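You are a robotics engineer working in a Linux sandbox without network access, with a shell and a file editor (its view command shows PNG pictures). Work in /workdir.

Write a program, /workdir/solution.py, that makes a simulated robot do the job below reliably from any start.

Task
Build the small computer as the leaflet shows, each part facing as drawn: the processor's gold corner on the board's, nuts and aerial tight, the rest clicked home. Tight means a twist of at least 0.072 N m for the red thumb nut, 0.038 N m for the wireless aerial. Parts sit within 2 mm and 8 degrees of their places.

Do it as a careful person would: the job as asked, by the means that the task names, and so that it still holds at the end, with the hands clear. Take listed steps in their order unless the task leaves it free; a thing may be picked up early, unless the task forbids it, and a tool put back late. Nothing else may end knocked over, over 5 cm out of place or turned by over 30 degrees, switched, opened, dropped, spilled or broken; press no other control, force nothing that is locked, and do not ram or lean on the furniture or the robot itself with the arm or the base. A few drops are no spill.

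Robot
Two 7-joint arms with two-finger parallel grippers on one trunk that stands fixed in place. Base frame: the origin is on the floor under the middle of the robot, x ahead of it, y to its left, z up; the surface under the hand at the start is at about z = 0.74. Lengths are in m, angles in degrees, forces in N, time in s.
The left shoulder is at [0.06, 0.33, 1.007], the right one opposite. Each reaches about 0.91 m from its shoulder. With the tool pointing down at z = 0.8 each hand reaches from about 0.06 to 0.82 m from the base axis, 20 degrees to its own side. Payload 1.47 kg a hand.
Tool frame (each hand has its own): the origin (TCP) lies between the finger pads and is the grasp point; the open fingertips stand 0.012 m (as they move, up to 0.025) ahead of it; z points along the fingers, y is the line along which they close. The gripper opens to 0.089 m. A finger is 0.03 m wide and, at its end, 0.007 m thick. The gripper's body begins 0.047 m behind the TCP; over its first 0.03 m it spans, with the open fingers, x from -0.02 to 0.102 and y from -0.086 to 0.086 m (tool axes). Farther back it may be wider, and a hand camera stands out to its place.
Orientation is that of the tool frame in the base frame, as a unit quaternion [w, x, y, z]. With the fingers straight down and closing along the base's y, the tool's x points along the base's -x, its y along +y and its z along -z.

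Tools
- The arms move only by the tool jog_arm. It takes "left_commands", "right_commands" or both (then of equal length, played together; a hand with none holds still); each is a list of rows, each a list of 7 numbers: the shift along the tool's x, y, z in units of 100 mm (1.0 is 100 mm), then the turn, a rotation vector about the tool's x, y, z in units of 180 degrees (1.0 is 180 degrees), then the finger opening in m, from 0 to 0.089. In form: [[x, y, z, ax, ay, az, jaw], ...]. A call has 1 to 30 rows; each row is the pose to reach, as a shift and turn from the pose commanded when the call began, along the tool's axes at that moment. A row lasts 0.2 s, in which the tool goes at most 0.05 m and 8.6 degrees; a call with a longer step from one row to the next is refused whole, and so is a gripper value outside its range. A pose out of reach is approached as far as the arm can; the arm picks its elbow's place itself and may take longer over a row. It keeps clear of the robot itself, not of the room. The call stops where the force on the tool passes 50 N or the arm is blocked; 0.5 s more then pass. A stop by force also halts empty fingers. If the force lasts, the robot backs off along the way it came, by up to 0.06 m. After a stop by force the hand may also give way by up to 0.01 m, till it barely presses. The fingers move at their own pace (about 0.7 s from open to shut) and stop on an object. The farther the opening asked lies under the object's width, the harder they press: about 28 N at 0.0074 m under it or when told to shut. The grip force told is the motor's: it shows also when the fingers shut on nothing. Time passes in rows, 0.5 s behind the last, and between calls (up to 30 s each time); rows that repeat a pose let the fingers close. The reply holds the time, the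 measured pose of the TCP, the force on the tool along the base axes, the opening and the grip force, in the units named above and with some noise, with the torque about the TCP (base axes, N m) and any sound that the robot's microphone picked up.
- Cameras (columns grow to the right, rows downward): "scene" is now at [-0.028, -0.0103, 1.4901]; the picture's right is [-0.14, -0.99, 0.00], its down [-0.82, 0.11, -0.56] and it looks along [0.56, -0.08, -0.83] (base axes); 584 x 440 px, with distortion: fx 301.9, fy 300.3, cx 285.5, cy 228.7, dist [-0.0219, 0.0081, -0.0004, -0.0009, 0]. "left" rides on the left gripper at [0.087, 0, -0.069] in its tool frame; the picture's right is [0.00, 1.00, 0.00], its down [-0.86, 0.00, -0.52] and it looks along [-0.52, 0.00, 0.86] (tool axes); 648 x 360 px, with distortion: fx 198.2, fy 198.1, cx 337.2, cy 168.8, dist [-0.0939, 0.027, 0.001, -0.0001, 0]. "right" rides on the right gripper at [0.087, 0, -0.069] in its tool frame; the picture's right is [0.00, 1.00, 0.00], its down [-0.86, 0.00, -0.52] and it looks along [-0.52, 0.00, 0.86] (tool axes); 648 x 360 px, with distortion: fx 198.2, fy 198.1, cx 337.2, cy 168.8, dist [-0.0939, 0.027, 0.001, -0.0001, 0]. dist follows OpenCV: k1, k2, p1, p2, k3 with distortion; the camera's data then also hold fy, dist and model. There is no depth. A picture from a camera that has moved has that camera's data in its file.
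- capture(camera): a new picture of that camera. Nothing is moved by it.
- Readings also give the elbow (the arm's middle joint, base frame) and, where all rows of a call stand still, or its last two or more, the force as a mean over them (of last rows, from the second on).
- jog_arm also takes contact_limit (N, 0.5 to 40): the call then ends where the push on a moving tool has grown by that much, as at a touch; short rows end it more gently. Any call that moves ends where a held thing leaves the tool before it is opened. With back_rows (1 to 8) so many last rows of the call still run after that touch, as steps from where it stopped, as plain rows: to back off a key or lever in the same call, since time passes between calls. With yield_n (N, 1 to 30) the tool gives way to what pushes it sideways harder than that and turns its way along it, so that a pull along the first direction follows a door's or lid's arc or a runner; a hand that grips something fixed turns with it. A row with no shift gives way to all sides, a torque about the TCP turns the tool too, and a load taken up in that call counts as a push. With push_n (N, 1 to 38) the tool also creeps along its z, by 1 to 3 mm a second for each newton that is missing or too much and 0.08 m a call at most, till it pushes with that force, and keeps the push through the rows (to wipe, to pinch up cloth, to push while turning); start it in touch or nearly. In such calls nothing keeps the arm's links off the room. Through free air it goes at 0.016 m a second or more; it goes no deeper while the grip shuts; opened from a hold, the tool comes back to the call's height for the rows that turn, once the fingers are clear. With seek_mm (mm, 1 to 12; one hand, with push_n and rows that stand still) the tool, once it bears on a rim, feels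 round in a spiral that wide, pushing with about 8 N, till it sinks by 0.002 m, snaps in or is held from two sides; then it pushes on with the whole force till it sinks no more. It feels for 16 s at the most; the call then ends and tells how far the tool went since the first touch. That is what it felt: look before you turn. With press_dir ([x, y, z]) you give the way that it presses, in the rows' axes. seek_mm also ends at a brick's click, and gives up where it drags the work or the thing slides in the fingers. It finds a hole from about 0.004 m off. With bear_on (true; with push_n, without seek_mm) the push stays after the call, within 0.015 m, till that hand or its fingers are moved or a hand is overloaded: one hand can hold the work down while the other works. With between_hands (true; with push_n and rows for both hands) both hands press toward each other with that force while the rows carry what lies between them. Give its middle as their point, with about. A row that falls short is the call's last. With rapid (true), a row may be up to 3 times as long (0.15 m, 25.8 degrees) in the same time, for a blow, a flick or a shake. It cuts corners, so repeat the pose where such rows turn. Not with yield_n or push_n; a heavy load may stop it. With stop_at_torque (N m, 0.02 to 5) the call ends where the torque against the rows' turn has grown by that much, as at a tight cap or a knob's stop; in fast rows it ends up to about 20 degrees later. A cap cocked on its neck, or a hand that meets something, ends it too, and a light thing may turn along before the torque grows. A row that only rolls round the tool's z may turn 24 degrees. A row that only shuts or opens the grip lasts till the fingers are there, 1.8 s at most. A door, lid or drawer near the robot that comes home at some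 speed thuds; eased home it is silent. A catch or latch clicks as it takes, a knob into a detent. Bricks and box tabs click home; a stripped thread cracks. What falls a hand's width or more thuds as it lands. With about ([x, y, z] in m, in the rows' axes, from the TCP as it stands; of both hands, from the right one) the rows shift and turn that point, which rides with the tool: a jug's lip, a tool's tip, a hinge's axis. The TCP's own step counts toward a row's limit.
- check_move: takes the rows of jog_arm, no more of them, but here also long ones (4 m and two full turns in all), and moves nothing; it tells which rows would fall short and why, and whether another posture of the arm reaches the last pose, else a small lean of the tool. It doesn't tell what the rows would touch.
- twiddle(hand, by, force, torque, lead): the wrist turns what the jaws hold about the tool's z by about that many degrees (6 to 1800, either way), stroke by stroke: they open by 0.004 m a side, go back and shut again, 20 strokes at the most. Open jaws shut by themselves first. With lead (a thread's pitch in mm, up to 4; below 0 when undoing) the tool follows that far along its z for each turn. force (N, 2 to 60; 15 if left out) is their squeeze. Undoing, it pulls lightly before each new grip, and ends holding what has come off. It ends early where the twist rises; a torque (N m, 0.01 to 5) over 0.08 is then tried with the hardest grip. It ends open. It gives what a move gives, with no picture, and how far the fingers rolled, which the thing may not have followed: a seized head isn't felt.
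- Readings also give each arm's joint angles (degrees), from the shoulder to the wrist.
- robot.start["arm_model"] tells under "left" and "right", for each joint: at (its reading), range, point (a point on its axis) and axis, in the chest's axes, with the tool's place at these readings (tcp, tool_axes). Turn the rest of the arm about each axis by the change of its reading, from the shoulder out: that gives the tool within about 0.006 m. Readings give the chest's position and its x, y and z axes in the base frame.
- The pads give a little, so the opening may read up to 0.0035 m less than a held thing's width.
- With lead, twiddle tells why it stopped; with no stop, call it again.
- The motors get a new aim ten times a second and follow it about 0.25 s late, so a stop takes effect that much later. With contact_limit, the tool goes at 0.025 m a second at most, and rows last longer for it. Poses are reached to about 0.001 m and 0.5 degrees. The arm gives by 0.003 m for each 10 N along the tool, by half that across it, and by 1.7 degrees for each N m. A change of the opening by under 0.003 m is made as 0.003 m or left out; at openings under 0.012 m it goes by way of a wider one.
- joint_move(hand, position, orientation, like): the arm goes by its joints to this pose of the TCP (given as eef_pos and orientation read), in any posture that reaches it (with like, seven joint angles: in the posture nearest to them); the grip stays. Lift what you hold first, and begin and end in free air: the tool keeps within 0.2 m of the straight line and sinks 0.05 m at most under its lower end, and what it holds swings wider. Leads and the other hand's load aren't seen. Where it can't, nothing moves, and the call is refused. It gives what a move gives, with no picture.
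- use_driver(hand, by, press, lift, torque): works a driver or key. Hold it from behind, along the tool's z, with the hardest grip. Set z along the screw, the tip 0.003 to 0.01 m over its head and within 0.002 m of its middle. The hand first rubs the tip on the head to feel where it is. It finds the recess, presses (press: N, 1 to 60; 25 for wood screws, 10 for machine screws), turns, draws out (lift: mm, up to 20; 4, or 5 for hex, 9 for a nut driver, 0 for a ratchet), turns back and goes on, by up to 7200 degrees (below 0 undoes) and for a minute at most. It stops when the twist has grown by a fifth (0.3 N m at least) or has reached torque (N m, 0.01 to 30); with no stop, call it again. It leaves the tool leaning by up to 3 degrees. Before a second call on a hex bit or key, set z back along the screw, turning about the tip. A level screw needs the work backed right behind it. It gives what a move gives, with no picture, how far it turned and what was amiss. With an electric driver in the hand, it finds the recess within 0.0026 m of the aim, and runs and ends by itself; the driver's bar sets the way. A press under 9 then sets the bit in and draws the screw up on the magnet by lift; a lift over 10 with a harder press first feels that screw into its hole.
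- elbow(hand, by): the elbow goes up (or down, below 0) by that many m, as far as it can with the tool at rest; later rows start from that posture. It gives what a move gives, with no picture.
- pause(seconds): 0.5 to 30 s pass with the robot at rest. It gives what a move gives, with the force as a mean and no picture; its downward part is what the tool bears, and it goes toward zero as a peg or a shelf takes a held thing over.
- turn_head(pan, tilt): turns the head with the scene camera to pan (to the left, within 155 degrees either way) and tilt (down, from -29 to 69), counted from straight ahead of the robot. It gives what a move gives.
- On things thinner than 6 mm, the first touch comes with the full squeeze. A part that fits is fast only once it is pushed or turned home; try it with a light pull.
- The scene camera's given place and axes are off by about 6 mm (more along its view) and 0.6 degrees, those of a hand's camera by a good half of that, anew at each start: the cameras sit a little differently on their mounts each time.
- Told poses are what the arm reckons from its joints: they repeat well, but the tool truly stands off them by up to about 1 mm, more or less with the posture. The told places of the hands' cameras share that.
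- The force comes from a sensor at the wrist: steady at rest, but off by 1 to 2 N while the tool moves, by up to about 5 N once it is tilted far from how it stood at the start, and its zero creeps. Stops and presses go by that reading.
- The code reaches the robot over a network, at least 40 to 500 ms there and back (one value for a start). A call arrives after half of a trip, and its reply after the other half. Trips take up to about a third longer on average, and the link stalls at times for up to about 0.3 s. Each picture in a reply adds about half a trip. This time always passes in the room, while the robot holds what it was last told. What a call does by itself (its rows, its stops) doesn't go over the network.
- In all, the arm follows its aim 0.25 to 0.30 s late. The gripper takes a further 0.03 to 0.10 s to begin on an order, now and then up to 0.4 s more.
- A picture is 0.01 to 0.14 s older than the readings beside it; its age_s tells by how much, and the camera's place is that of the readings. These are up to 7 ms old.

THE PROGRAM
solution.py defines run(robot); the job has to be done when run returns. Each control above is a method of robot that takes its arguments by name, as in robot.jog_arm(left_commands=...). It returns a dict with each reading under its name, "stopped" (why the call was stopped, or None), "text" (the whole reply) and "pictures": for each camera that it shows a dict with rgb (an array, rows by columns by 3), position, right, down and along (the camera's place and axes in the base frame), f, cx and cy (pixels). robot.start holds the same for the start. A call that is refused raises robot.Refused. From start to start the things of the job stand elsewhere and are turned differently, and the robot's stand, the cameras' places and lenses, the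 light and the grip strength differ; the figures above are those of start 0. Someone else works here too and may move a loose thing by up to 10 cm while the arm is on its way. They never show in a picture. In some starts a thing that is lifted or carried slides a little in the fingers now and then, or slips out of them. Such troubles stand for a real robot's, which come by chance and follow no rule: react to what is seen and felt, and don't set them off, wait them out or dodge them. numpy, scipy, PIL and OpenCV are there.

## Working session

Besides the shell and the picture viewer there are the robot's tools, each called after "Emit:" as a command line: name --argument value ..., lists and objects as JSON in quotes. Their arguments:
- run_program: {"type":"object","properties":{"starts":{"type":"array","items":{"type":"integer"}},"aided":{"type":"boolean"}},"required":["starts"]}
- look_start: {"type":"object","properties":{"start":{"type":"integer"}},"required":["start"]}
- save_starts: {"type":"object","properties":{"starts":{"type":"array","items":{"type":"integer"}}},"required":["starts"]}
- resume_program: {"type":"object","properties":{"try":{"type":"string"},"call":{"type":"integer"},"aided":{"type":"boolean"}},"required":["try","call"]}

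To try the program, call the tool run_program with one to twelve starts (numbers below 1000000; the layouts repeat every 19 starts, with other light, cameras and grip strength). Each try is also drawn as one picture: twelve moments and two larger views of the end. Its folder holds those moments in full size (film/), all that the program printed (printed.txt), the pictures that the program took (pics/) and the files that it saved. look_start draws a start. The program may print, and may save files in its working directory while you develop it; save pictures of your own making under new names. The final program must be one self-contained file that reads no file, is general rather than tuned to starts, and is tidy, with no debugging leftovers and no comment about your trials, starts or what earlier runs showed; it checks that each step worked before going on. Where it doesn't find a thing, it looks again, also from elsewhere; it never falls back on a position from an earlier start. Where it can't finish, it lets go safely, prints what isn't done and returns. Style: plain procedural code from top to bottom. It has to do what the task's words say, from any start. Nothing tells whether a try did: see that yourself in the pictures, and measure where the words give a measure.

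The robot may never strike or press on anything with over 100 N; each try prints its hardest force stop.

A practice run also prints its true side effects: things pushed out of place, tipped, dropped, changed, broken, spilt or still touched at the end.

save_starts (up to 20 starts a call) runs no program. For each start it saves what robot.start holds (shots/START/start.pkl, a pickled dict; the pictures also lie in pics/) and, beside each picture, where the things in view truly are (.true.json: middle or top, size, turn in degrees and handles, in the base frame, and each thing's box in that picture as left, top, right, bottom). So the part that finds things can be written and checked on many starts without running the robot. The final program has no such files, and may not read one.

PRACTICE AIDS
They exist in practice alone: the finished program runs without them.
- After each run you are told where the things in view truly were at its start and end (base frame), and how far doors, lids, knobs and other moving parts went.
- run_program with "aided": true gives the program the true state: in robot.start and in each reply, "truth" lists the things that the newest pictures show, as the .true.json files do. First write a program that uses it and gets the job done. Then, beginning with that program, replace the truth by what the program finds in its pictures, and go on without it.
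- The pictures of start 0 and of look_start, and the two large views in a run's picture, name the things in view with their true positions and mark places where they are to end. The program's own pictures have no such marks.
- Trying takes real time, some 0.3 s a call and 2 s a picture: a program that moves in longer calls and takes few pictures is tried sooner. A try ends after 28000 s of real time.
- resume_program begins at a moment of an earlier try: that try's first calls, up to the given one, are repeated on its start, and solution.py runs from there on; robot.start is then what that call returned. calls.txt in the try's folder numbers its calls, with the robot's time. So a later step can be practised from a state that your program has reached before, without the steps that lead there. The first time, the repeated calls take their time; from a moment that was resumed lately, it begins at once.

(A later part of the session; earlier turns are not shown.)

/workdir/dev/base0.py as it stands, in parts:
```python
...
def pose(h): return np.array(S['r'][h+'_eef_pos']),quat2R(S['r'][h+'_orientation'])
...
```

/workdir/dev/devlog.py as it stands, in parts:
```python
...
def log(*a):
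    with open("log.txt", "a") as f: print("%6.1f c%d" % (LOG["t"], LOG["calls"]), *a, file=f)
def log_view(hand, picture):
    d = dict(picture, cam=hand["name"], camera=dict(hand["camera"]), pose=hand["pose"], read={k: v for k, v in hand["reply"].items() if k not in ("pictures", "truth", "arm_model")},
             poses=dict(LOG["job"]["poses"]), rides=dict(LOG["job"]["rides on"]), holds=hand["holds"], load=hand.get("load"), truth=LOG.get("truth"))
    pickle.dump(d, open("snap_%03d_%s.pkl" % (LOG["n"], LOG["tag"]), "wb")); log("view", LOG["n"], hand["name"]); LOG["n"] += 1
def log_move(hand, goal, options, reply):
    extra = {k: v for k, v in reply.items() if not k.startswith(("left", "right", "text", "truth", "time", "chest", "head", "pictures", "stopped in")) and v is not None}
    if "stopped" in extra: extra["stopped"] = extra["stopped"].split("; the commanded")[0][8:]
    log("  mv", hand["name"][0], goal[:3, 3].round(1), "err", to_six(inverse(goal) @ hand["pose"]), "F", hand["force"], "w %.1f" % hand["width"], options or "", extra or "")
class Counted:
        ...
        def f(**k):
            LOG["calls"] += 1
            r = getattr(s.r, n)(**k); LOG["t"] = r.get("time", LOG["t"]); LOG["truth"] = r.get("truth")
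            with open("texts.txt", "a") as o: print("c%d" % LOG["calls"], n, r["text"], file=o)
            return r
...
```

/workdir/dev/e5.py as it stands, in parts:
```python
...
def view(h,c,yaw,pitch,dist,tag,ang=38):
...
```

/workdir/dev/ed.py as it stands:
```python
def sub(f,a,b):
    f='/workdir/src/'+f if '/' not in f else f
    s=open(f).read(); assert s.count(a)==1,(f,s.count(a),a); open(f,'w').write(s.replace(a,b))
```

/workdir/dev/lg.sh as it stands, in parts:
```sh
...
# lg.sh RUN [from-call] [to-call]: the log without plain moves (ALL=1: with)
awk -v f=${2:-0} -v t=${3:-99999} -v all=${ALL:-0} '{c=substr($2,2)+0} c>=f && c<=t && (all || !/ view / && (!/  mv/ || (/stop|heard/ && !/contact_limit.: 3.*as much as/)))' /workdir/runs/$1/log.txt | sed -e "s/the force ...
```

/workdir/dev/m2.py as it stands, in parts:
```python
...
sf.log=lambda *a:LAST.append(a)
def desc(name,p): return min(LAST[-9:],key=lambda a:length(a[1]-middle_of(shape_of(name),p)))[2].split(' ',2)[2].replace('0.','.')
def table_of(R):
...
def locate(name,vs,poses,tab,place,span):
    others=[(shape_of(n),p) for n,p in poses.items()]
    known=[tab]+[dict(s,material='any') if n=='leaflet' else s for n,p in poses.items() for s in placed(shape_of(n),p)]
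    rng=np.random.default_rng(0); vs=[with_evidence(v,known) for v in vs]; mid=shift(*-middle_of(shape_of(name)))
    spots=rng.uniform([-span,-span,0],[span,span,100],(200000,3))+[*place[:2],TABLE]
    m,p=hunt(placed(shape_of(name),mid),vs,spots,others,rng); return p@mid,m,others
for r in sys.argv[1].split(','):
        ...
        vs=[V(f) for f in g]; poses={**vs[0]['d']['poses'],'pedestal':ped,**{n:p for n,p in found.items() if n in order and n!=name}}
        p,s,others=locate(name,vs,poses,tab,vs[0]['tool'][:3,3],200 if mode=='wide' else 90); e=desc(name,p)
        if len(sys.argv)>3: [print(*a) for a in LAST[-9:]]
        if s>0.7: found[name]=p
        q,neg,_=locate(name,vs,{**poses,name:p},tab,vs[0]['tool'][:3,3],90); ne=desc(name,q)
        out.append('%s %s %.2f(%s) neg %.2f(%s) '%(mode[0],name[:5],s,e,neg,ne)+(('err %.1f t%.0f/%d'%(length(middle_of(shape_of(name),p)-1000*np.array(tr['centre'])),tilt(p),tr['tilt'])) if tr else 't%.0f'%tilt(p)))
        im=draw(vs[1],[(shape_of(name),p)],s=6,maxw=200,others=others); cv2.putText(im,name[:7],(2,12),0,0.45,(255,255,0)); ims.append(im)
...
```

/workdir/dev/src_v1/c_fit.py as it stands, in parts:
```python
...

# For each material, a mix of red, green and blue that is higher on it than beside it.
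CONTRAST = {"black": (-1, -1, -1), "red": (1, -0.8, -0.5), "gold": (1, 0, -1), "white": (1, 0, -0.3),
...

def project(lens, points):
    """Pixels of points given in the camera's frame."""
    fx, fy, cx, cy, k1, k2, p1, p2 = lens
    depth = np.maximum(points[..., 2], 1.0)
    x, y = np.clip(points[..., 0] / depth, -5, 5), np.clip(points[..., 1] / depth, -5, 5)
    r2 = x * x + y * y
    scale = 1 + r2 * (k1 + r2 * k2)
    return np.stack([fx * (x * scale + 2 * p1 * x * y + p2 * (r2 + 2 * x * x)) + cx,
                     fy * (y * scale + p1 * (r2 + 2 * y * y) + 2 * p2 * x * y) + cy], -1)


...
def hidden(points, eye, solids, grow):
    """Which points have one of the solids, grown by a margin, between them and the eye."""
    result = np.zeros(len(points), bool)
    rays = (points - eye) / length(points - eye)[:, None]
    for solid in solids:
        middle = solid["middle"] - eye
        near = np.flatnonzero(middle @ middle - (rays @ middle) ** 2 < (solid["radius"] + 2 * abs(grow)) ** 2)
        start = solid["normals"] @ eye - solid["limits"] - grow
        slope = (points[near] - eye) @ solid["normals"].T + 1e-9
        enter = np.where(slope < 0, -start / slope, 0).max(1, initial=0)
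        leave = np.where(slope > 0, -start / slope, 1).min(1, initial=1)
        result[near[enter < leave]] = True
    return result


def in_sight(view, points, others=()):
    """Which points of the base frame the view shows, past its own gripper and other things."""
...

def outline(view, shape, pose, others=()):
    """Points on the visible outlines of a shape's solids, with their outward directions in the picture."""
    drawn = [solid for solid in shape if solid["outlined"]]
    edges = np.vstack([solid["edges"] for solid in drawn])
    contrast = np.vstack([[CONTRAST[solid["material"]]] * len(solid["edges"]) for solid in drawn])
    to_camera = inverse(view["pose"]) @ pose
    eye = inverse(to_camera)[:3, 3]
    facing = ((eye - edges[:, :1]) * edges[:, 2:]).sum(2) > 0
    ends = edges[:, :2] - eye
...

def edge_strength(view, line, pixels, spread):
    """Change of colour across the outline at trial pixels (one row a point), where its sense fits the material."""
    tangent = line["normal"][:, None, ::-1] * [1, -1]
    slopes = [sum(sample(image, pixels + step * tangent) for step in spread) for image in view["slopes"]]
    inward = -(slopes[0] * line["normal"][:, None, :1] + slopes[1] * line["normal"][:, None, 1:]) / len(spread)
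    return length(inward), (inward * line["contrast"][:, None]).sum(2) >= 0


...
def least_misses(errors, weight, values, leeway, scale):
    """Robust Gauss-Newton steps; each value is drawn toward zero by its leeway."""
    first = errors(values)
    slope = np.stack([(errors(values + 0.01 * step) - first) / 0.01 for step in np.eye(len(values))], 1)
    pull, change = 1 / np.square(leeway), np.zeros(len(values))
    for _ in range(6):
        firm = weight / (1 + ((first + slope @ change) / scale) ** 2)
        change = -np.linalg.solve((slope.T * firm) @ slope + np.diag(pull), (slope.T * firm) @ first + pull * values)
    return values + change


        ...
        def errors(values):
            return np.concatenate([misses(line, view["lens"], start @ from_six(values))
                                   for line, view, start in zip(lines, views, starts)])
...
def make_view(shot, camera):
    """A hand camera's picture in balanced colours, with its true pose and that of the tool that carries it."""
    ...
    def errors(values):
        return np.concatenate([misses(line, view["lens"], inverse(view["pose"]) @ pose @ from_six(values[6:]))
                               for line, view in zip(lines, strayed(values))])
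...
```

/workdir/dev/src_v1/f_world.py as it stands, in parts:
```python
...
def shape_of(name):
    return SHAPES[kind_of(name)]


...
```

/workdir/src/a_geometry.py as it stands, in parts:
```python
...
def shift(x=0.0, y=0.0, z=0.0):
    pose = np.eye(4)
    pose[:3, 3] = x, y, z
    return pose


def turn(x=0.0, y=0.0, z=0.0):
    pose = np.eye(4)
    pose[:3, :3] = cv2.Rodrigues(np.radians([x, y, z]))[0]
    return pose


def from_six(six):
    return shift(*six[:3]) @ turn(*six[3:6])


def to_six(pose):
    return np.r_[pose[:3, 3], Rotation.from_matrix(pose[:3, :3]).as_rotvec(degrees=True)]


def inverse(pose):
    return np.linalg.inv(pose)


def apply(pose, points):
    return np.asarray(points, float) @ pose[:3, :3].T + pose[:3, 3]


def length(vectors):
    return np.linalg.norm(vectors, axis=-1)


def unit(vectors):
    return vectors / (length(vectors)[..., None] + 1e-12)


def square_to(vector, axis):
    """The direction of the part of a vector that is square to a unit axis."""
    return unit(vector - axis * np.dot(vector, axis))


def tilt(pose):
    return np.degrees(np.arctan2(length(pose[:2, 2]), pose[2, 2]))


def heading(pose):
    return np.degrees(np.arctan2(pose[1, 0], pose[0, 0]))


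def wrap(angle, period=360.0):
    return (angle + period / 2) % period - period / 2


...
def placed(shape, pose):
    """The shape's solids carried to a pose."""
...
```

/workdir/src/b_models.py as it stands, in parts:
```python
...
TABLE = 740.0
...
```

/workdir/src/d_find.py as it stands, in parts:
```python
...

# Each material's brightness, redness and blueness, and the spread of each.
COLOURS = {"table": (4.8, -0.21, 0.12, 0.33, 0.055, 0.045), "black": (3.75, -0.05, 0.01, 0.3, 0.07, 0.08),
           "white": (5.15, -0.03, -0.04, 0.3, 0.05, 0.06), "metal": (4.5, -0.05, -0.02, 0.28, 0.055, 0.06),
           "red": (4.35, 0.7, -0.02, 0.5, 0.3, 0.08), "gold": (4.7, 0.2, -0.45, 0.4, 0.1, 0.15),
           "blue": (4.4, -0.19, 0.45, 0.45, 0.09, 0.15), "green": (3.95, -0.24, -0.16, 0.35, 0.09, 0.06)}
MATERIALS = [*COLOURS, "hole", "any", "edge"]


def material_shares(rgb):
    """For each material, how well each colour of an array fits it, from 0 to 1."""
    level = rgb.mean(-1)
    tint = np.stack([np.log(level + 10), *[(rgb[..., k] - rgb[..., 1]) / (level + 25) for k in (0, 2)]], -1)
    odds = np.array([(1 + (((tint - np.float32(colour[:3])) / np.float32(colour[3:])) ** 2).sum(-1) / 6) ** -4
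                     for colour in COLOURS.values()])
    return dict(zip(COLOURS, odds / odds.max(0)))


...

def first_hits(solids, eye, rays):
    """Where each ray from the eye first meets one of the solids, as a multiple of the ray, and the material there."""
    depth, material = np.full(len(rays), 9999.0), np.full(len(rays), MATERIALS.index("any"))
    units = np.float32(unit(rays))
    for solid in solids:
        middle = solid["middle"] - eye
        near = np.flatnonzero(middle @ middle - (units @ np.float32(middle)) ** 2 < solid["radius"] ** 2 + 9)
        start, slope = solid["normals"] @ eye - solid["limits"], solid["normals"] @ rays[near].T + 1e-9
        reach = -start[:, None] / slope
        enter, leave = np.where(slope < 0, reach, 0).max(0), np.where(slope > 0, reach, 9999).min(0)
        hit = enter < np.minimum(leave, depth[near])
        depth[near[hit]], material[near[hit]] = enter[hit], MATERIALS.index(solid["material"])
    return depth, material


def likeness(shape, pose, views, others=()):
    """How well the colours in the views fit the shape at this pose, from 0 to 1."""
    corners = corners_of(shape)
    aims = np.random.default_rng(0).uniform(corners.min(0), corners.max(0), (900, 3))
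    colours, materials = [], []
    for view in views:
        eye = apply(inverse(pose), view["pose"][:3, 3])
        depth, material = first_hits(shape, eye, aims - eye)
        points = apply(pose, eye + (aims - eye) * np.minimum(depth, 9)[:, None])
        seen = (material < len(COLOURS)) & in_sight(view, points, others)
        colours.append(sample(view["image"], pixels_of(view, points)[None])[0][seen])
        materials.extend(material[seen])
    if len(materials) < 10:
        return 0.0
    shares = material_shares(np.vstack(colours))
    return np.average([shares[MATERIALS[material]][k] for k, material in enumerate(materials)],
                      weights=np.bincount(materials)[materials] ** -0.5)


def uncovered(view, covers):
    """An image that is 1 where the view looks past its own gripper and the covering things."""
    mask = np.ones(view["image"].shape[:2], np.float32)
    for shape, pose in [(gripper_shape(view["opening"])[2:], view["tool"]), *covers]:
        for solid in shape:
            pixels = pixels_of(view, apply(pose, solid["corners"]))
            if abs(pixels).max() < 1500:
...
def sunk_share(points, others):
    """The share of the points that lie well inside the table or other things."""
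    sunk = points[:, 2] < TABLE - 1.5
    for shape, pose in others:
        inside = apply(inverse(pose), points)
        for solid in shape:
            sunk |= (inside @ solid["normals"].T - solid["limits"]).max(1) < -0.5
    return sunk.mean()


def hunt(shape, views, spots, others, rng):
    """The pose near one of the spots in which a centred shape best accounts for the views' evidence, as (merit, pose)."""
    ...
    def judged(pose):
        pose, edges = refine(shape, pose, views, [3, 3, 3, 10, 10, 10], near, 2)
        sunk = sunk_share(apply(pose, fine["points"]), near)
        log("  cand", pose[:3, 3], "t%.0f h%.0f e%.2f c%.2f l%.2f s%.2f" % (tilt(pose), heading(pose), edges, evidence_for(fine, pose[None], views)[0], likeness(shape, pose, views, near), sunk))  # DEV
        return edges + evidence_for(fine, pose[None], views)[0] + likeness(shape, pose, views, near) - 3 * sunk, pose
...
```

```bash
cd /workdir && python3 - <<'EOF'
import sys; sys.path.insert(0,'dev')
from ed import sub
s=open('src/c_fit.py').read(); a=s.index('def outline('); b=s.index('def edge_strength')
s=s[:a]+'''def first_hits(solids, eye, rays):
    """Where each ray from the eye first meets one of the solids, as a multiple of the ray, and the material there."""
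    depth, material = np.full(len(rays), 9999.0), np.full(len(rays), MATERIALS.index("any"))
    units = np.float32(unit(rays))
    for solid in solids:
        middle = solid["middle"] - eye
        near = np.flatnonzero(middle @ middle - (units @ np.float32(middle)) ** 2 < solid["radius"] ** 2 + 9)
        start, slope = solid["normals"] @ eye - solid["limits"], solid["normals"] @ rays[near].T + 1e-9
        reach = -start[:, None] / slope
        enter, leave = np.where(slope < 0, reach, 0).max(0), np.where(slope > 0, reach, 9999).min(0)
        hit = enter < np.minimum(leave, depth[near])
        depth[near[hit]], material[near[hit]] = enter[hit], MATERIALS.index(solid["material"])
    return depth, material


def outline(view, shape, pose, others=()):
    """Points on the visible outlines of a shape's solids, with their outward directions in the picture."""
    drawn = [solid for solid in shape if solid["outlined"]]
    edges = np.vstack([solid["edges"] for solid in drawn])
    materials = np.concatenate([[MATERIALS.index(solid["material"])] * len(solid["edges"]) for solid in drawn])
    to_camera = inverse(view["pose"]) @ pose
    eye = inverse(to_camera)[:3, 3]
    facing = ((eye - edges[:, :1]) * edges[:, 2:]).sum(2) > 0
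    span = view["lens"][0] * length(unit(edges[:, 0] - eye) - unit(edges[:, 1] - eye))
    counts = np.where(facing[:, 0] != facing[:, 1], np.ceil(span / 2 - 0.15), 0).astype(int)
    edge = np.repeat(np.arange(len(edges)), counts)
    along = (np.arange(len(edge)) - (np.cumsum(counts) - counts)[edge] + 0.5) / counts[edge]
    run = edges[edge, 1] - edges[edge, 0]
    points = edges[edge, 0] + along[:, None] * run
    outward = unit(np.cross(run, points - eye))
    beside = points + 0.3 * outward * np.sign((outward * edges[edge, 2:].sum(1)).sum(1))[:, None]
    depth, behind = first_hits(shape, eye, beside - eye)
    keep = ((behind != materials[edge]) | (depth > 9)) & in_sight(view, apply(pose, points), others)
    keep[keep] = ~hidden(points[keep], eye, shape, -0.1)
    pixels, ahead, outside = (project(view["lens"], apply(to_camera, at[keep])) for at in (points, points + 1e-3 * run, beside))
    normal = unit(ahead - pixels)[:, ::-1] * [1, -1]
    normal *= np.where((normal * (outside - pixels)).sum(1) < 0, -1, 1)[:, None]
    return {"points": points[keep], "pixels": pixels, "normal": normal, "contrast": CONTRASTS[materials[edge[keep]]],
            "weight": span[edge[keep]] / counts[edge[keep]] / 2}


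'''+s[b:]
a=s.index('# For each material, a mix'); b=s.index('def project')
s=s[:a]+'''# Each material's brightness, redness and blueness, and the spread of each.
COLOURS = {"table": (4.8, -0.21, 0.12, 0.33, 0.055, 0.045), "black": (3.75, -0.05, 0.01, 0.3, 0.07, 0.08),
           "white": (5.15, -0.03, -0.04, 0.3, 0.05, 0.06), "metal": (4.5, -0.05, -0.02, 0.28, 0.055, 0.06),
           "red": (4.35, 0.7, -0.02, 0.5, 0.3, 0.08), "gold": (4.7, 0.2, -0.45, 0.4, 0.1, 0.15),
           "blue": (4.4, -0.19, 0.45, 0.45, 0.09, 0.15), "green": (3.95, -0.24, -0.16, 0.35, 0.09, 0.06)}
MATERIALS = [*COLOURS, "hole", "any", "edge"]

# For some materials, a mix of red, green and blue that is higher on them than beside them.
CONTRASTS = np.array([{"black": (-1, -1, -1), "red": (1, -0.8, -0.5), "gold": (1, 0, -1), "white": (1, 0, -0.3),
                       "blue": (0, -1, 0.6)}.get(material, (0, 0, 0)) for material in MATERIALS])


'''+s[b:]
s=s.replace('''    first = errors(values)
    slope = np.stack([(errors(values + 0.01 * step) - first) / 0.01''','''    present = errors(values)
    slope = np.stack([(errors(values + 0.01 * step) - present) / 0.01''').replace('((first + slope','((present + slope').replace('firm) @ first +','firm) @ present +')
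s=s.replace('rays = (points - eye) / length(points - eye)[:, None]','rays = unit(points - eye)')
open('src/c_fit.py','w').write(s)
s=open('src/d_find.py').read(); a=s.index("\n# Each material's brightness"); b=s.index('\n\ndef material_shares'); s=s[:a]+s[b:]
a=s.index('def first_hits'); b=s.index('def likeness'); s=s[:a]+s[b:]
open('src/d_find.py','w').write(s)
EOF
cd dev; export OMP_NUM_THREADS=1; python3 m2.py 13 'close_nut' v | grep -v "h-\|h[0-9][0-9][0-9]"; python3 show.py x 1.9 230 440 60 250 4 022_start12:{112,113,114,115} 022_start14:{114,115,116,117} 022_start14:{152,153,154,155}
```

```text
13 [[291.0, -655.0], [833.0, -655.0], [833.0, 655.0], [291.0, 655.0]]
  cand [387.7  337.39 747.99] t47 h41 e0.92 c1.22 l0.99 s0.00
  cand [387.71 337.4  748.  ] t47 h79 e0.93 c1.24 l0.99 s0.00
  cand [387.7  337.38 748.  ] t47 h83 e0.92 c1.23 l0.98 s0.00
  cand [387.7  337.37 748.  ] t47 h13 e0.93 c1.23 l0.99 s0.00
  cand [387.7  337.38 748.  ] t47 h15 e0.92 c1.22 l0.99 s0.00
  cand [389.28 335.97 749.99] t133 h78 e0.79 c1.03 l0.95 s0.00
  cand [496.52  55.74 771.42] t5 h56 e0.77 c1.02 l0.93 s0.04
  cand [493.18 202.32 743.44] t1 h70 e0.82 c1.15 l0.95 s0.20
  cand [493.18 202.37 746.46] t179 h69 e0.96 c1.14 l0.98 s0.00
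  cand [493.19 202.33 743.43] t1 h69 e0.82 c1.15 l0.95 s0.21
  cand [414.66 200.49 749.27] t178 h10 e0.84 c1.14 l0.98 s0.00
  cand [414.61 200.45 746.35] t1 h10 e0.99 c1.40 l0.96 s0.00
c nut 1 3.16(e.93 c1.24 l.99 s.00) neg 1.32(e.51 c.16 l1.00 s.12) err 0.5 t47/47; c nut 2 2.80(e.97 c.97 l.96 s.03) neg 0.02(e.09 c.10 l.09 s.09) err 0.5 t174/173; c nut 3 3.09(e.96 c1.15 l.98 s.00) neg 1.18(e.76 c.27 l1.00 s.28) err 0.6 t179/180; c nut 4 3.35(e.99 c1.40 l.96 s.00) neg 1.03(e.79 c.24 l.80 s.27) err 0.7 t1/0
```

View /workdir/pics/a.png

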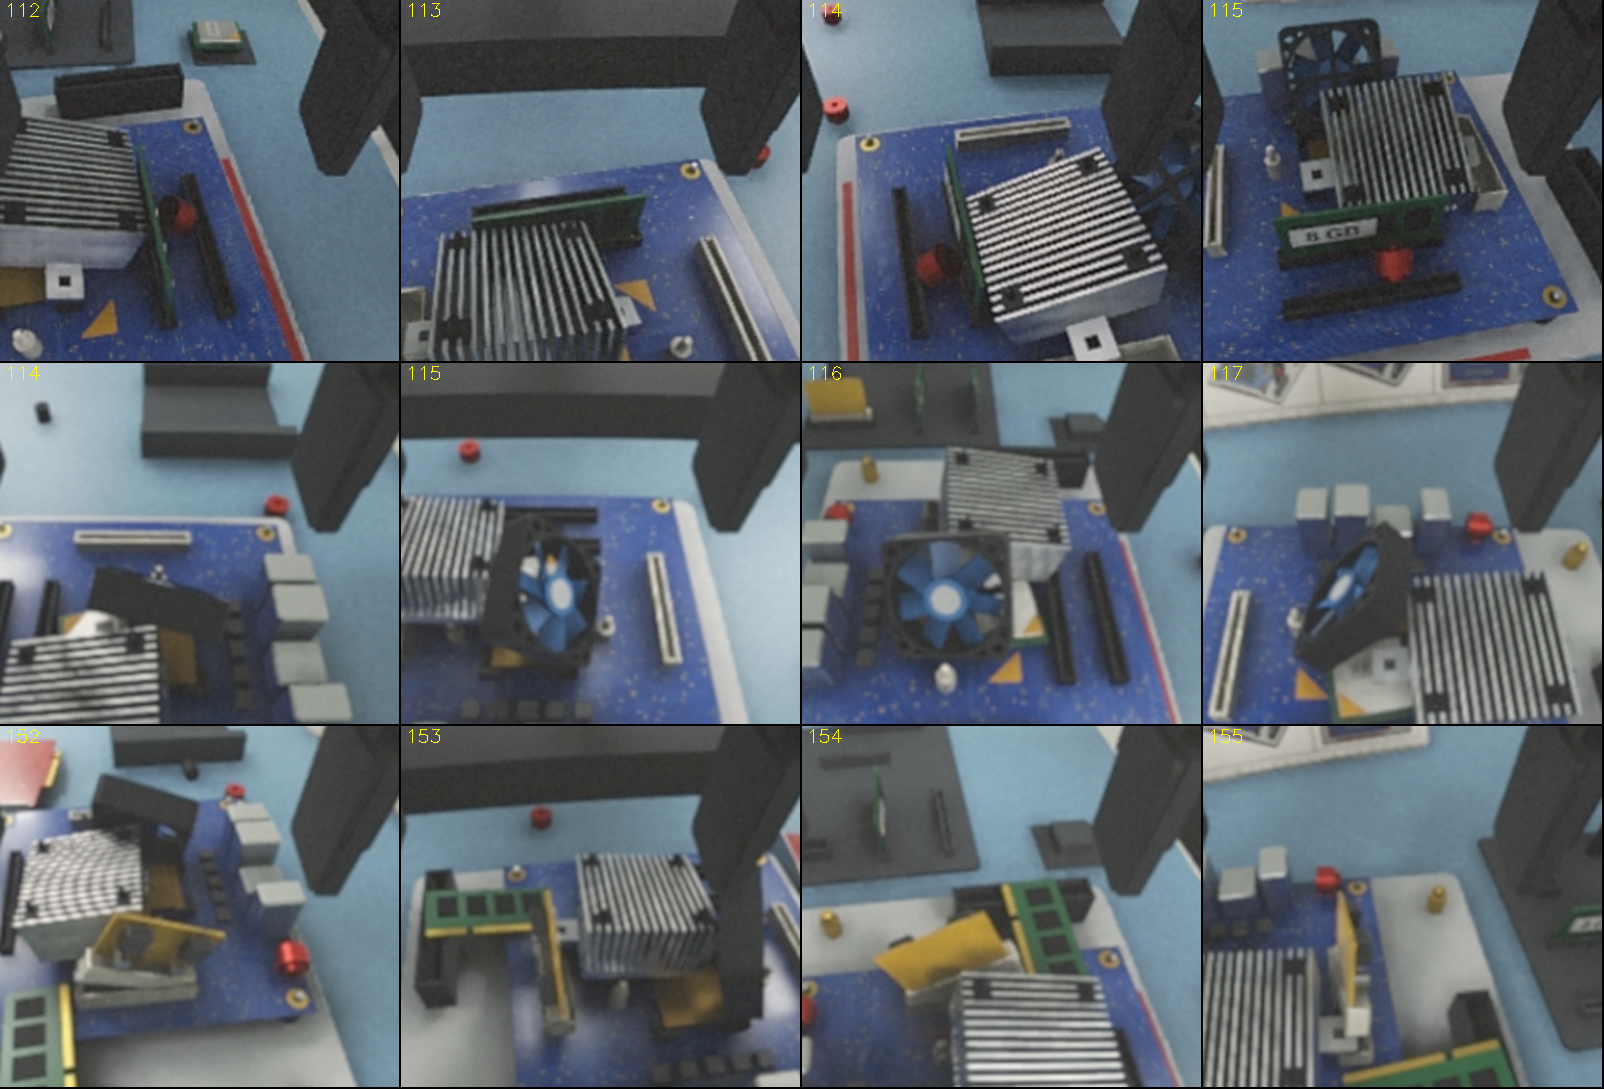

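```bash
cd /workdir && python3 - <<'EOF'
import sys; sys.path.insert(0,'dev')
from ed import sub
sub('dev/m2.py','''    spots=rng.uniform([-span,-span,0],[span,span,100],(200000,3))+[*place[:2],TABLE]
    m,p=hunt(placed(shape_of(name),mid),vs,spots,others,rng); return p@mid,m,others''','''    res=[]
    for sp in (0.25*span,0.5*span,span):
        res.append(hunt(placed(shape_of(name),mid),vs,rng.uniform([-sp,-sp,0],[sp,sp,100],(100000,3))+[*place[:2],TABLE],others,rng))
        if res[-1][0]>2.2: break
    m,p=max(res,key=first); ALL[:]=[round(float(r[0]),1) for r in res]; return p@mid,m,others
ALL=[]''')
sub('dev/m2.py','LAST[-9:],key','LAST[-9*len(ALL):],key')
sub('dev/m2.py',".replace('0.','.')",".replace('0.','.')+(str(ALL) if len(ALL)>1 else '')")
sub('dev/m2.py',"if s>0.7: found","if s>1.1: found")
sub('dev/m2.py',"neg %.2f(%s) '%(mode[0],name[:5],s,e,neg,ne)","neg %.1f '%(mode[0],name[:5],s,e if s<2.3 else '',neg)")
sub('dev/m2.py',"else 90)","else 100)")
EOF
cd dev; rm /tmp/found*; export OMP_NUM_THREADS=1; (python3 m2.py 9,10,12 > /tmp/o1.txt 2>&1 &) ; timeout 560 python3 m2.py 13,11,14 > /tmp/o2.txt 2>&1; cat /tmp/o1.txt /tmp/o2.txt
```

```text
9 [[189.0, -655.0], [833.0, -655.0], [833.0, 655.0], [189.0, 655.0]]
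c space 3.45() neg 0.3 err 0.5 t89/90; c nut 1 3.08() neg 1.0 err 0.7 t90/90; c nut 2 3.25() neg 1.7 err 0.5 t1/0; c nut 3 3.13() neg 1.1 err 1.8 t2/0; c nut 4 3.18() neg 1.2 err 0.2 t0/0; c proce 3.03() neg 0.2 err 1.4 t5/7; c heat  2.23(e.70 c.82 l.71 s.00) neg -0.8 err 2.0 t0/0; c fan 3.63() neg 0.8 err 1.6 t0/0; c memor 1.55(e.54 c.44 l.63 s.02[1.5, 1.6, 1.5]) neg 0.5 err 1.4 t8/7; c memor 3.13() neg 0.4 err 2.0 t95/95; c graph 2.72() neg -1.1 err 1.3 t72/73; c power 1.93(e.83 c.56 l.73 s.06[1.9, 1.9, 1.9]) neg 1.2 err 1.8 t18/17; w aeria 2.80() neg 0.8 t1; c drive 2.15(e.41 c1.00 l.75 s.00[2.2, 2.2, 1.7]) neg 0.3 err 1.7 t96/96
10 [[291.0, -655.0], [833.0, -655.0], [833.0, 655.0], [291.0, 655.0]]
c space 2.94() neg 2.1 err 0.5 t1/0; c nut 1 3.18() neg 1.7 err 1.1 t0/0; w nut 2 2.72() neg 1.1 t110; w nut 3 2.78() neg 0.9 t111; w nut 4 2.90() neg 1.2 t115; w proce 3.63() neg 0.9 t171; w heat  2.48() neg -0.8 t1; w fan 2.23(e.65 c.78 l.80 s.00) neg 0.9 t1; w memor 1.43(e.51 c.31 l.61 s.00[1.4, 1.4, 1.4]) neg 0.1 t2; w memor 1.25(e.53 c.25 l.55 s.03[1.2, 1.2, 1.2]) neg 0.3 t11; w graph 1.55(e.53 c.56 l.81 s.12[0.8, 0.8, 1.5]) neg 1.0 t1; w power 1.49(e.58 c.41 l.72 s.07[1.5, 1.5, 1.5]) neg 1.0 t16; w aeria 2.59() neg 1.4 t0; w drive 2.68() neg 0.8 t53
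13 [[291.0, -655.0], [833.0, -655.0], [833.0, 655.0], [291.0, 655.0]]
c space 3.82() neg 0.3 err 0.2 t90/90; c nut 1 3.22() neg 2.2 err 0.5 t47/47; c nut 2 2.80() neg 0.6 err 0.5 t174/173; c nut 3 3.09() neg -0.3 err 0.6 t179/180; c nut 4 3.35() neg 2.0 err 0.7 t1/0; c proce 3.16() neg 0.2 err 0.6 t12/11; c heat  2.03(e.75 c.69 l.63 s.01[2.0, 2.0, 2.0]) neg 0.4 err 0.7 t3/3; c fan 2.68() neg 0.5 err 0.5 t3/3; c memor 1.29(e.48 c.40 l.52 s.04[1.3, 1.3, 1.3]) neg 0.9 err 1.1 t10/10; c memor 2.79() neg 1.0 err 0.1 t63/62; c power 2.30(e.83 c.75 l.71 s.00) neg 1.8 err 1.1 t7/7; w aeria 3.03() neg 1.6 t92; w drive 2.74() neg 1.3 t101
11 [[189.0, -655.0], [833.0, -655.0], [833.0, 655.0], [189.0, 655.0]]
c space 3.25() neg 0.1 err 0.9 t94/90; c nut 1 3.29() neg 0.3 err 0.9 t0/0; w nut 2 2.78() neg 1.3 t67; w nut 3 2.85() neg 1.1 t115; w proce 3.33() neg 1.0 t1; w heat  2.64() neg 0.6 t24; w fan 3.53() neg 1.1 t1; w memor 0.92(e.40 c.16 l.50 s.05[0.9, 0.7, 0.7]) neg 0.9 t21; w memor 2.85() neg 1.0 t94; w graph 1.73(e.58 c.63 l.85 s.11[1.7, 1.7, 1.7]) neg 0.9 t6; w power 3.88() neg 1.3 t79; w aeria 3.70() neg 1.5 t91; w drive 1.72(e.65 c.49 l.91 s.11[1.7, 1.7, 1.7]) neg 1.1 t0
```

```bash
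cd /workdir && tail -2 /tmp/o1.txt | cut -c1-1200; python3 - <<'EOF'
import sys; sys.path.insert(0,'dev')
from ed import sub
sub('d_find.py','apply(pose, fine["points"])','apply(pose, 0.8 * fine["points"])')
sub('d_find.py','TABLE - 1.5','TABLE - 0.5')
sub('d_find.py','that lie well inside','that lie inside')
sub('d_find.py','.max(1) < -0.5','.max(1) < 0')
EOF
cat > src/e_motion.py <<'EOF'


# ---------------------------------------------------------------- moving the arms

DOWN = turn(y=180)
WIDE_OPEN = 89.0
EASY_POSTURE = [-35, -37, 0, 134, 0, 83, -35]
GIVE = np.array([0.15, 0.15, 0.3])
MOUNT = shift(87, 0, -69) @ turn(y=-31.17) @ turn(z=90)
UPPER_ARM, FOREARM, WRIST_OFFSET, WRIST_BEHIND = 298, 351, 76, 247


def new_hand(robot, name):
    side = 1 if name == "left" else -1
    hand = {"robot": robot, "name": name, "side": side, "shoulder": np.array([60, 330 * side, 1007]), "clicks": 0,
            "opening": WIDE_OPEN, "holds": None, "camera": {"mount": MOUNT, "error": np.eye(4), "gains": np.ones(3)}}
    note_readings(hand, robot.start)
    return hand


def note_readings(hand, reply):
    name = hand["name"]
    hand["pose"] = shift(*(1000 * np.array(reply[name + "_eef_pos"])))
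    hand["pose"][:3, :3] = Rotation.from_quat(np.roll(reply[name + "_orientation"], -1)).as_matrix()
    hand["width"], hand["joints"] = 1000 * reply[name + "_width"], reply[name + "_joint angles"]
    hand["force"] = np.array(reply[name + "_force"]) @ hand["pose"][:3, :3]
    hand["torque"] = np.array(reply[name + "_wrist_torque"]) @ hand["pose"][:3, :3]
    hand["aim"] = hand["pose"] @ shift(*(-GIVE * hand["force"]))
    hand["clicks"] += any(sound in str(reply.get("heard")) for sound in ("snap", "click"))
    hand["reply"] = reply  # DEV


def pointing(position, yaw, lean=(0.0, 0.0)):
    """The tool pointing down, turned about the vertical and then leant about a level axis."""
    return shift(*position) @ turn(*lean) @ turn(z=yaw) @ DOWN


def arm_at(hand, pose):
    """How far the wrist is from the shoulder and how far it's rolled, at a tool pose with the elbow up."""
    back, elbow = apply(pose, [0, 0, -WRIST_BEHIND]) - hand["shoulder"], np.array([0, 0, UPPER_ARM])
    for _ in range(2):
        offset = square_to(elbow - back, pose[:3, 2])
        wrist = back + WRIST_OFFSET * offset
        stretch = length(wrist)
        along = np.clip((stretch ** 2 + UPPER_ARM ** 2 - FOREARM ** 2) / (2 * stretch), -UPPER_ARM, UPPER_ARM)
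        elbow = along * wrist / stretch + np.sqrt(UPPER_ARM ** 2 - along ** 2) * square_to([0, 0, 1], wrist / stretch)
    return stretch, np.degrees(np.arctan2(-offset @ pose[:3, 1], -offset @ pose[:3, 0]))


def easiest_yaw(hand, position):
    """The yaw at which the wrist of a hand that points down is in the middle of its range."""
    x, y = position[:2] - hand["shoulder"][:2]
    return np.degrees(np.arctan2(y, x)) + 180 * hand["side"]


def wrist_angles(hand, pose):
    """The yaw, within the wrist's range, and the lean of a tool pose."""
    lean = unit(np.cross([0, 0, -1], pose[:3, 2])) * (180 - tilt(pose))
    near = easiest_yaw(hand, apply(pose, [0, 0, -WRIST_BEHIND])) + arm_at(hand, pose)[1]
    return np.r_[near + wrap(heading(turn(*-lean) @ pose @ DOWN) - near), lean[:2]]


def line_to(hand, start, goal, step):
    """Poses for one row each along a straight line, slower at both ends."""
    begin, end = (np.r_[pose[:3, 3], wrist_angles(hand, pose)] for pose in (start, goal))
    way = end - begin
    count = int(np.ceil(max(length(way[:3]) / step, length(way[3:]) / 7.5, 0.1)))
    shares = [1.0] if count < 2 else np.r_[np.arange(0.5, count), count] / count
    line = [pointing(at[:3], at[3], at[4:]) for at in begin + np.outer(shares, way)]
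    return [at for before, pose in zip([start, *line], line) for at in halved_if_long(before, pose)]


def halved_if_long(start, goal):
    way = to_six(inverse(start) @ goal)
    return [start @ from_six(way / 2), goal] if length(way[3:]) > 8 else [goal]


def rows_for(hand, path):
    """Tool poses as the argument of a call; rows count from the pose that the arm last aimed at."""
    steps = [to_six(inverse(hand["aim"]) @ pose) / np.repeat([100, 180], 3) for pose in path]
    return {hand["name"] + "_commands": [[*step.tolist(), hand["opening"] / 1000] for step in steps]}


def reaches(hand, *goals):
    """Whether the arm, going through the goals from where it is, can reach the last."""
    path = []
    for start, goal in zip((hand["aim"], *goals), goals):
        line = line_to(hand, start, goal, 45)
        path += line[::-1 - len(line) * len(goals) // 28][::-1]
    try:
        reply = hand["robot"].check_move(**rows_for(hand, path))
    except hand["robot"].Refused:
        return False
    log("check", reply["text"]) if "every row" not in reply["text"] else 0  # DEV
    return f" {len(path)} (" not in reply.get(hand["name"] + " hand would fall short", "")


def play(hand, path, **options):
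    """Runs tool poses as rows. Gives the reason why they were stopped, if any."""
    for row in range(0, len(path), 22):
        part, before = path[row:row + 22], hand["pose"]
        reply = hand["robot"].jog_arm(**rows_for(hand, part), **options)
        note_readings(hand, reply)
        log_move(hand, part[-1], options, reply)  # DEV
        miss = to_six(inverse(hand["aim"]) @ part[-1])
        faith = 0.7 if length(to_six(inverse(before) @ hand["pose"])) > 2 else 1
        hand["aim"] = hand["aim"] @ from_six(faith * miss * (abs(miss) < np.repeat([1.5, 0.8], 3)))
        if reply["stopped"] or (length(miss) > 4 and not options):
            return reply["stopped"] or "fell short"
    return ""


def move(hand, *goals, step=45.0, rest=0, **options):
    """Moves through the goals in straight lines and stays for a number of rows. Tells whether nothing stopped it."""
    path = []
    for start, goal in zip((hand["aim"], *goals), goals):
        path += line_to(hand, start, goal, step)
    stopped = play(hand, path + path[-1:] * rest, **options)
    if "left the tool" in stopped:
        set_opening(hand, hand["opening"])
        if not hand["holds"] or is_gripping(hand):
            return move(hand, *goals, step=step, rest=rest, **options)
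    return not stopped


def set_opening(hand, opening):
    hand["opening"] = float(np.clip(opening, 0, WIDE_OPEN))
    play(hand, [hand["aim"]] * 2)


def is_gripping(hand):
    return hand["width"] > hand["opening"] + 0.9


def push(hand, force):
    """Pushes along the tool for a second."""
    play(hand, [hand["aim"] @ shift(*(GIVE * hand["force"])[:2])] * 5, push_n=force)


def relax(hand):
    """Gives way till the tool hardly presses on anything."""
    for _ in range(3):
        if length(hand["force"]) > 4:
            move(hand, hand["pose"], step=5, rest=1)


def take_view(hand):
    picture = hand["robot"].capture(camera=hand["name"])["pictures"][hand["name"]]
    log_view(hand, picture)  # DEV
    told = shift(*(1000 * np.array(picture["position"])))
    told[:3, :3] = Rotation.from_matrix(np.c_[picture["right"], picture["down"], picture["along"]]).as_matrix()
    return make_view({"picture": picture, "told": told, "reading": hand["pose"], "opening": hand["width"]},
                     hand["camera"])
EOF
cat runs/021_start[0267]/log.txt runs/021_start8/log.txt | grep -E " seated | home | touched " | sed 's/^ *[0-9.]* //; s/  */ /g; s/edges /e/; s/colours /c/' | grep -v "nut [234]" | awk '{$1=""; print}' | sed 's/\(\.[0-9]\)[0-9]\+\([] ]\)/\1\2/g; s/\[ /[/g' | grep -A0 -E "seated (spacer 1|board|proc|nut|aerial)|touched|home False" | grep -v '^--' | sort | cut -c1-110; grep -h -m2 -i "reach" runs/021_start1/texts.txt | cut -c1-400; grep -h twiddle runs/021_start0/log.txt | sed 's/  */ /g' | cut -c1-330 | head -7
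```

```text
10 [[291.0, -655.0], [833.0, -655.0], [833.0, 655.0], [291.0, 655.0]]
c space 2.94() neg 2.1 err 0.5 t1/0; c nut 1 3.18() neg 1.7 err 1.1 t0/0; w nut 2 2.72() neg 1.1 t110; w nut 3 2.78() neg 0.9 t111; w nut 4 2.90() neg 1.2 t115; w proce 3.63() neg 0.9 t171; w heat  2.48() neg -0.8 t1; w fan 2.23(e.65 c.78 l.80 s.00) neg 0.9 t1; w memor 1.43(e.51 c.31 l.61 s.00[1.4, 1.4, 1.4]) neg 0.1 t2; w memor 1.25(e.53 c.25 l.55 s.03[1.2, 1.2, 1.2]) neg 0.3 t11; w graph 1.55(e.53 c.56 l.81 s.12[0.8, 0.8, 1.5]) neg 1.0 t1; w power 1.49(e.58 c.41 l.72 s.07[1.5, 1.5, 1.5]) neg 1.0 t16; w aeria 2.59() neg 1.4 t0; w drive 2.68() neg 0.8 t53
 home False [0.0 -0.5 -5.1 -0.0 -0.0 -0.0] [-0.4 0.8 -0.1 ]
 home False [0.1 -0.3 -5.3 -0.1 0.1 0.3] [0.1 -0.7 -0.5 ]
 home False [0.2 -0.2 -5.5 -0.0 0.2 -0.1] [-0.1 0.2 -0.4]
 home False [0.3 -0.3 7.7 0.6 0.3 0.0] [-7.7 9.3 -35.1]
 home False [0.4 -0.3 -5.3 0.1 -0.2 0.1] [0.0 0.3 0. ]
 seated aerial [-0.1 0.3 -0.3 0.8 -0.6 0. ] e0.7 c0.84
 seated aerial [0.1 0.2 -0.6 -1.3 1.4 0. ] e0.6 c0.88
 seated aerial [0.3 -0.1 -0.1 -0.7 -1.4 0. ] e0.7 c0.97
 seated board [-0.0 -0.0 0.0 0.0 -0.2 -0.0] e0.9 c0.77
 seated board [-0.0 0.0 0.0 0.0 -0.1 0.0] e0.8 c0.75
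 seated board [-0.0 0.0 0.1 0.0 -0.0 0.0] e0.8 c0.80
 seated board [0.0 -0.0 0.0 0. 0.0 -0.0] e0.9 c0.86
 seated board [0.0 0.0 0.1 0.1 0. 0.0] e0.9 c0.78
 seated nut 1 [-0.2 0.1 -0.0 -0.4 -0.2 0. ] e0.8 c0.89
 seated nut 1 [-0.2 0.2 -0.1 -0.2 -0.2 0. ] e0.8 c0.97
 seated nut 1 [0.0 0.0 -0.2 -0.2 0. 0. ] e0.9 c0.99
 seated nut 1 [0.1 -0.2 -0.3 -0.0 0.0 -0. ] e0.8 c0.92
 seated nut 1 [0.2 0.3 -0.1 -0.0 -0.1 0. ] e0.9 c0.99
 seated processor [-0.2 0.1 0.0 -0.7 -0.2 -0.3 ] e0.7 c0.87
 seated processor [-0.3 -0.1 -0.1 -0.3 0.1 0.0] e0.8 c0.86
 seated processor [-0.6 -0.2 0.0 -0.5 0.6 0.2] e0.6 c0.78
 seated processor [0.0 -0. 0.2 -0.2 -0.1 -0.6 ] e0.7 c0.85
 seated spacer 1 [-0.0 -0.4 -0.3 0.2 -0.1 -0. ] e0.8 c0.95
 seated spacer 1 [-0.0 0.3 -0.1 -0.1 -0.0 -0. ] e0.8 c0.87
 seated spacer 1 [-0.2 0.1 -0.2 0.0 -0.2 -0. ] e0.8 c0.96
 seated spacer 1 [-0.4 0.2 -0.3 -0.2 -0.3 -0. ] e0.8 c0.92
 seated spacer 1 [-0.5 0.3 -0.4 -0.2 -0.4 -0. ] e0.8 c0.86
 touched [-0.5 0.1 -2.1 0.1 -0.1 0. ] [-0.1 -0.2 -1.3 ] [-0. 0.0 -0.0]
left hand out of reach, approached as far as the arm can: row 5 (row 5: joint 2, 4 at its end (1 is at the shoulder); short by 0.003 m and 0.0 degrees)
left hand out of reach, approached as far as the arm can: row 5 (row 5: joint 2, 4 at its end (1 is at the shoulder); short by 0.003 m and 0.0 degrees)
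 317.2 c127 mv l [361.9 33.4 797. ] err [ 0. 0. 0. 0. -0. -0.] F [0.57 0.41 0.21] w 24.8 twiddle stop {'fingers rolled': 1120.0, 'strokes': 7}
 384.9 c128 mv l [360.9 32.8 795.3] err [-0. 0. 0. -0. 0. -0.] F [-0.04 0.3 0.2 ] w 25.3 twiddle stop {'stopped': 't at the wrist rose to the torque asked for', 'fingers rolled': 830.0, 'strokes': 7}
 396.3 c129 mv l [360.8 32.6 795.3] err [ 0. -0. 0. 0. 0. 0.] F [-0.31 0.08 0. ] w 24.0 twiddle stop {'stopped': 't at the wrist rose to the torque asked for', 'fingers rolled': 1.0, 'strokes': 2}
 506.1 c155 mv l [ 338. -118.3 796.7] err [ 0. 0. 0. -0. 0. 0.] F [0.4 0.43 0.29] w 24.0 twiddle stop {'fingers rolled': 1000.0, 'strokes': 7}
 565.3 c156 mv l [ 337.9 -118. 796. ] err [ 0. 0. 0. -0. 0. -0.] F [ 0.35 -0.11 0.3 ] w 24.0 twiddle stop {'fingers rolled': 900.0, 'strokes': 6}
 588.2 c157 mv l [ 337.9 -118.1 795.6] err [ 0. 0. 0. -0. -0. 0.] F [-0.2 -0.21 0.3 ] w 24.0 twiddle stop {'stopped': 't at the wrist rose to the torque asked for', 'fingers rolled': 53.0, 'strokes': 2}
 599.6 c158 mv l [ 337.8 -118. 795.6] err [ 0. 0. 0. -0. 0. -0.] F [-0.12 0.3 0.6 ] w 24.0 twiddle stop {'stopped': 't at the wrist rose to the torque asked for', 'fingers rolled': 1.0, 'strokes': 2}
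```

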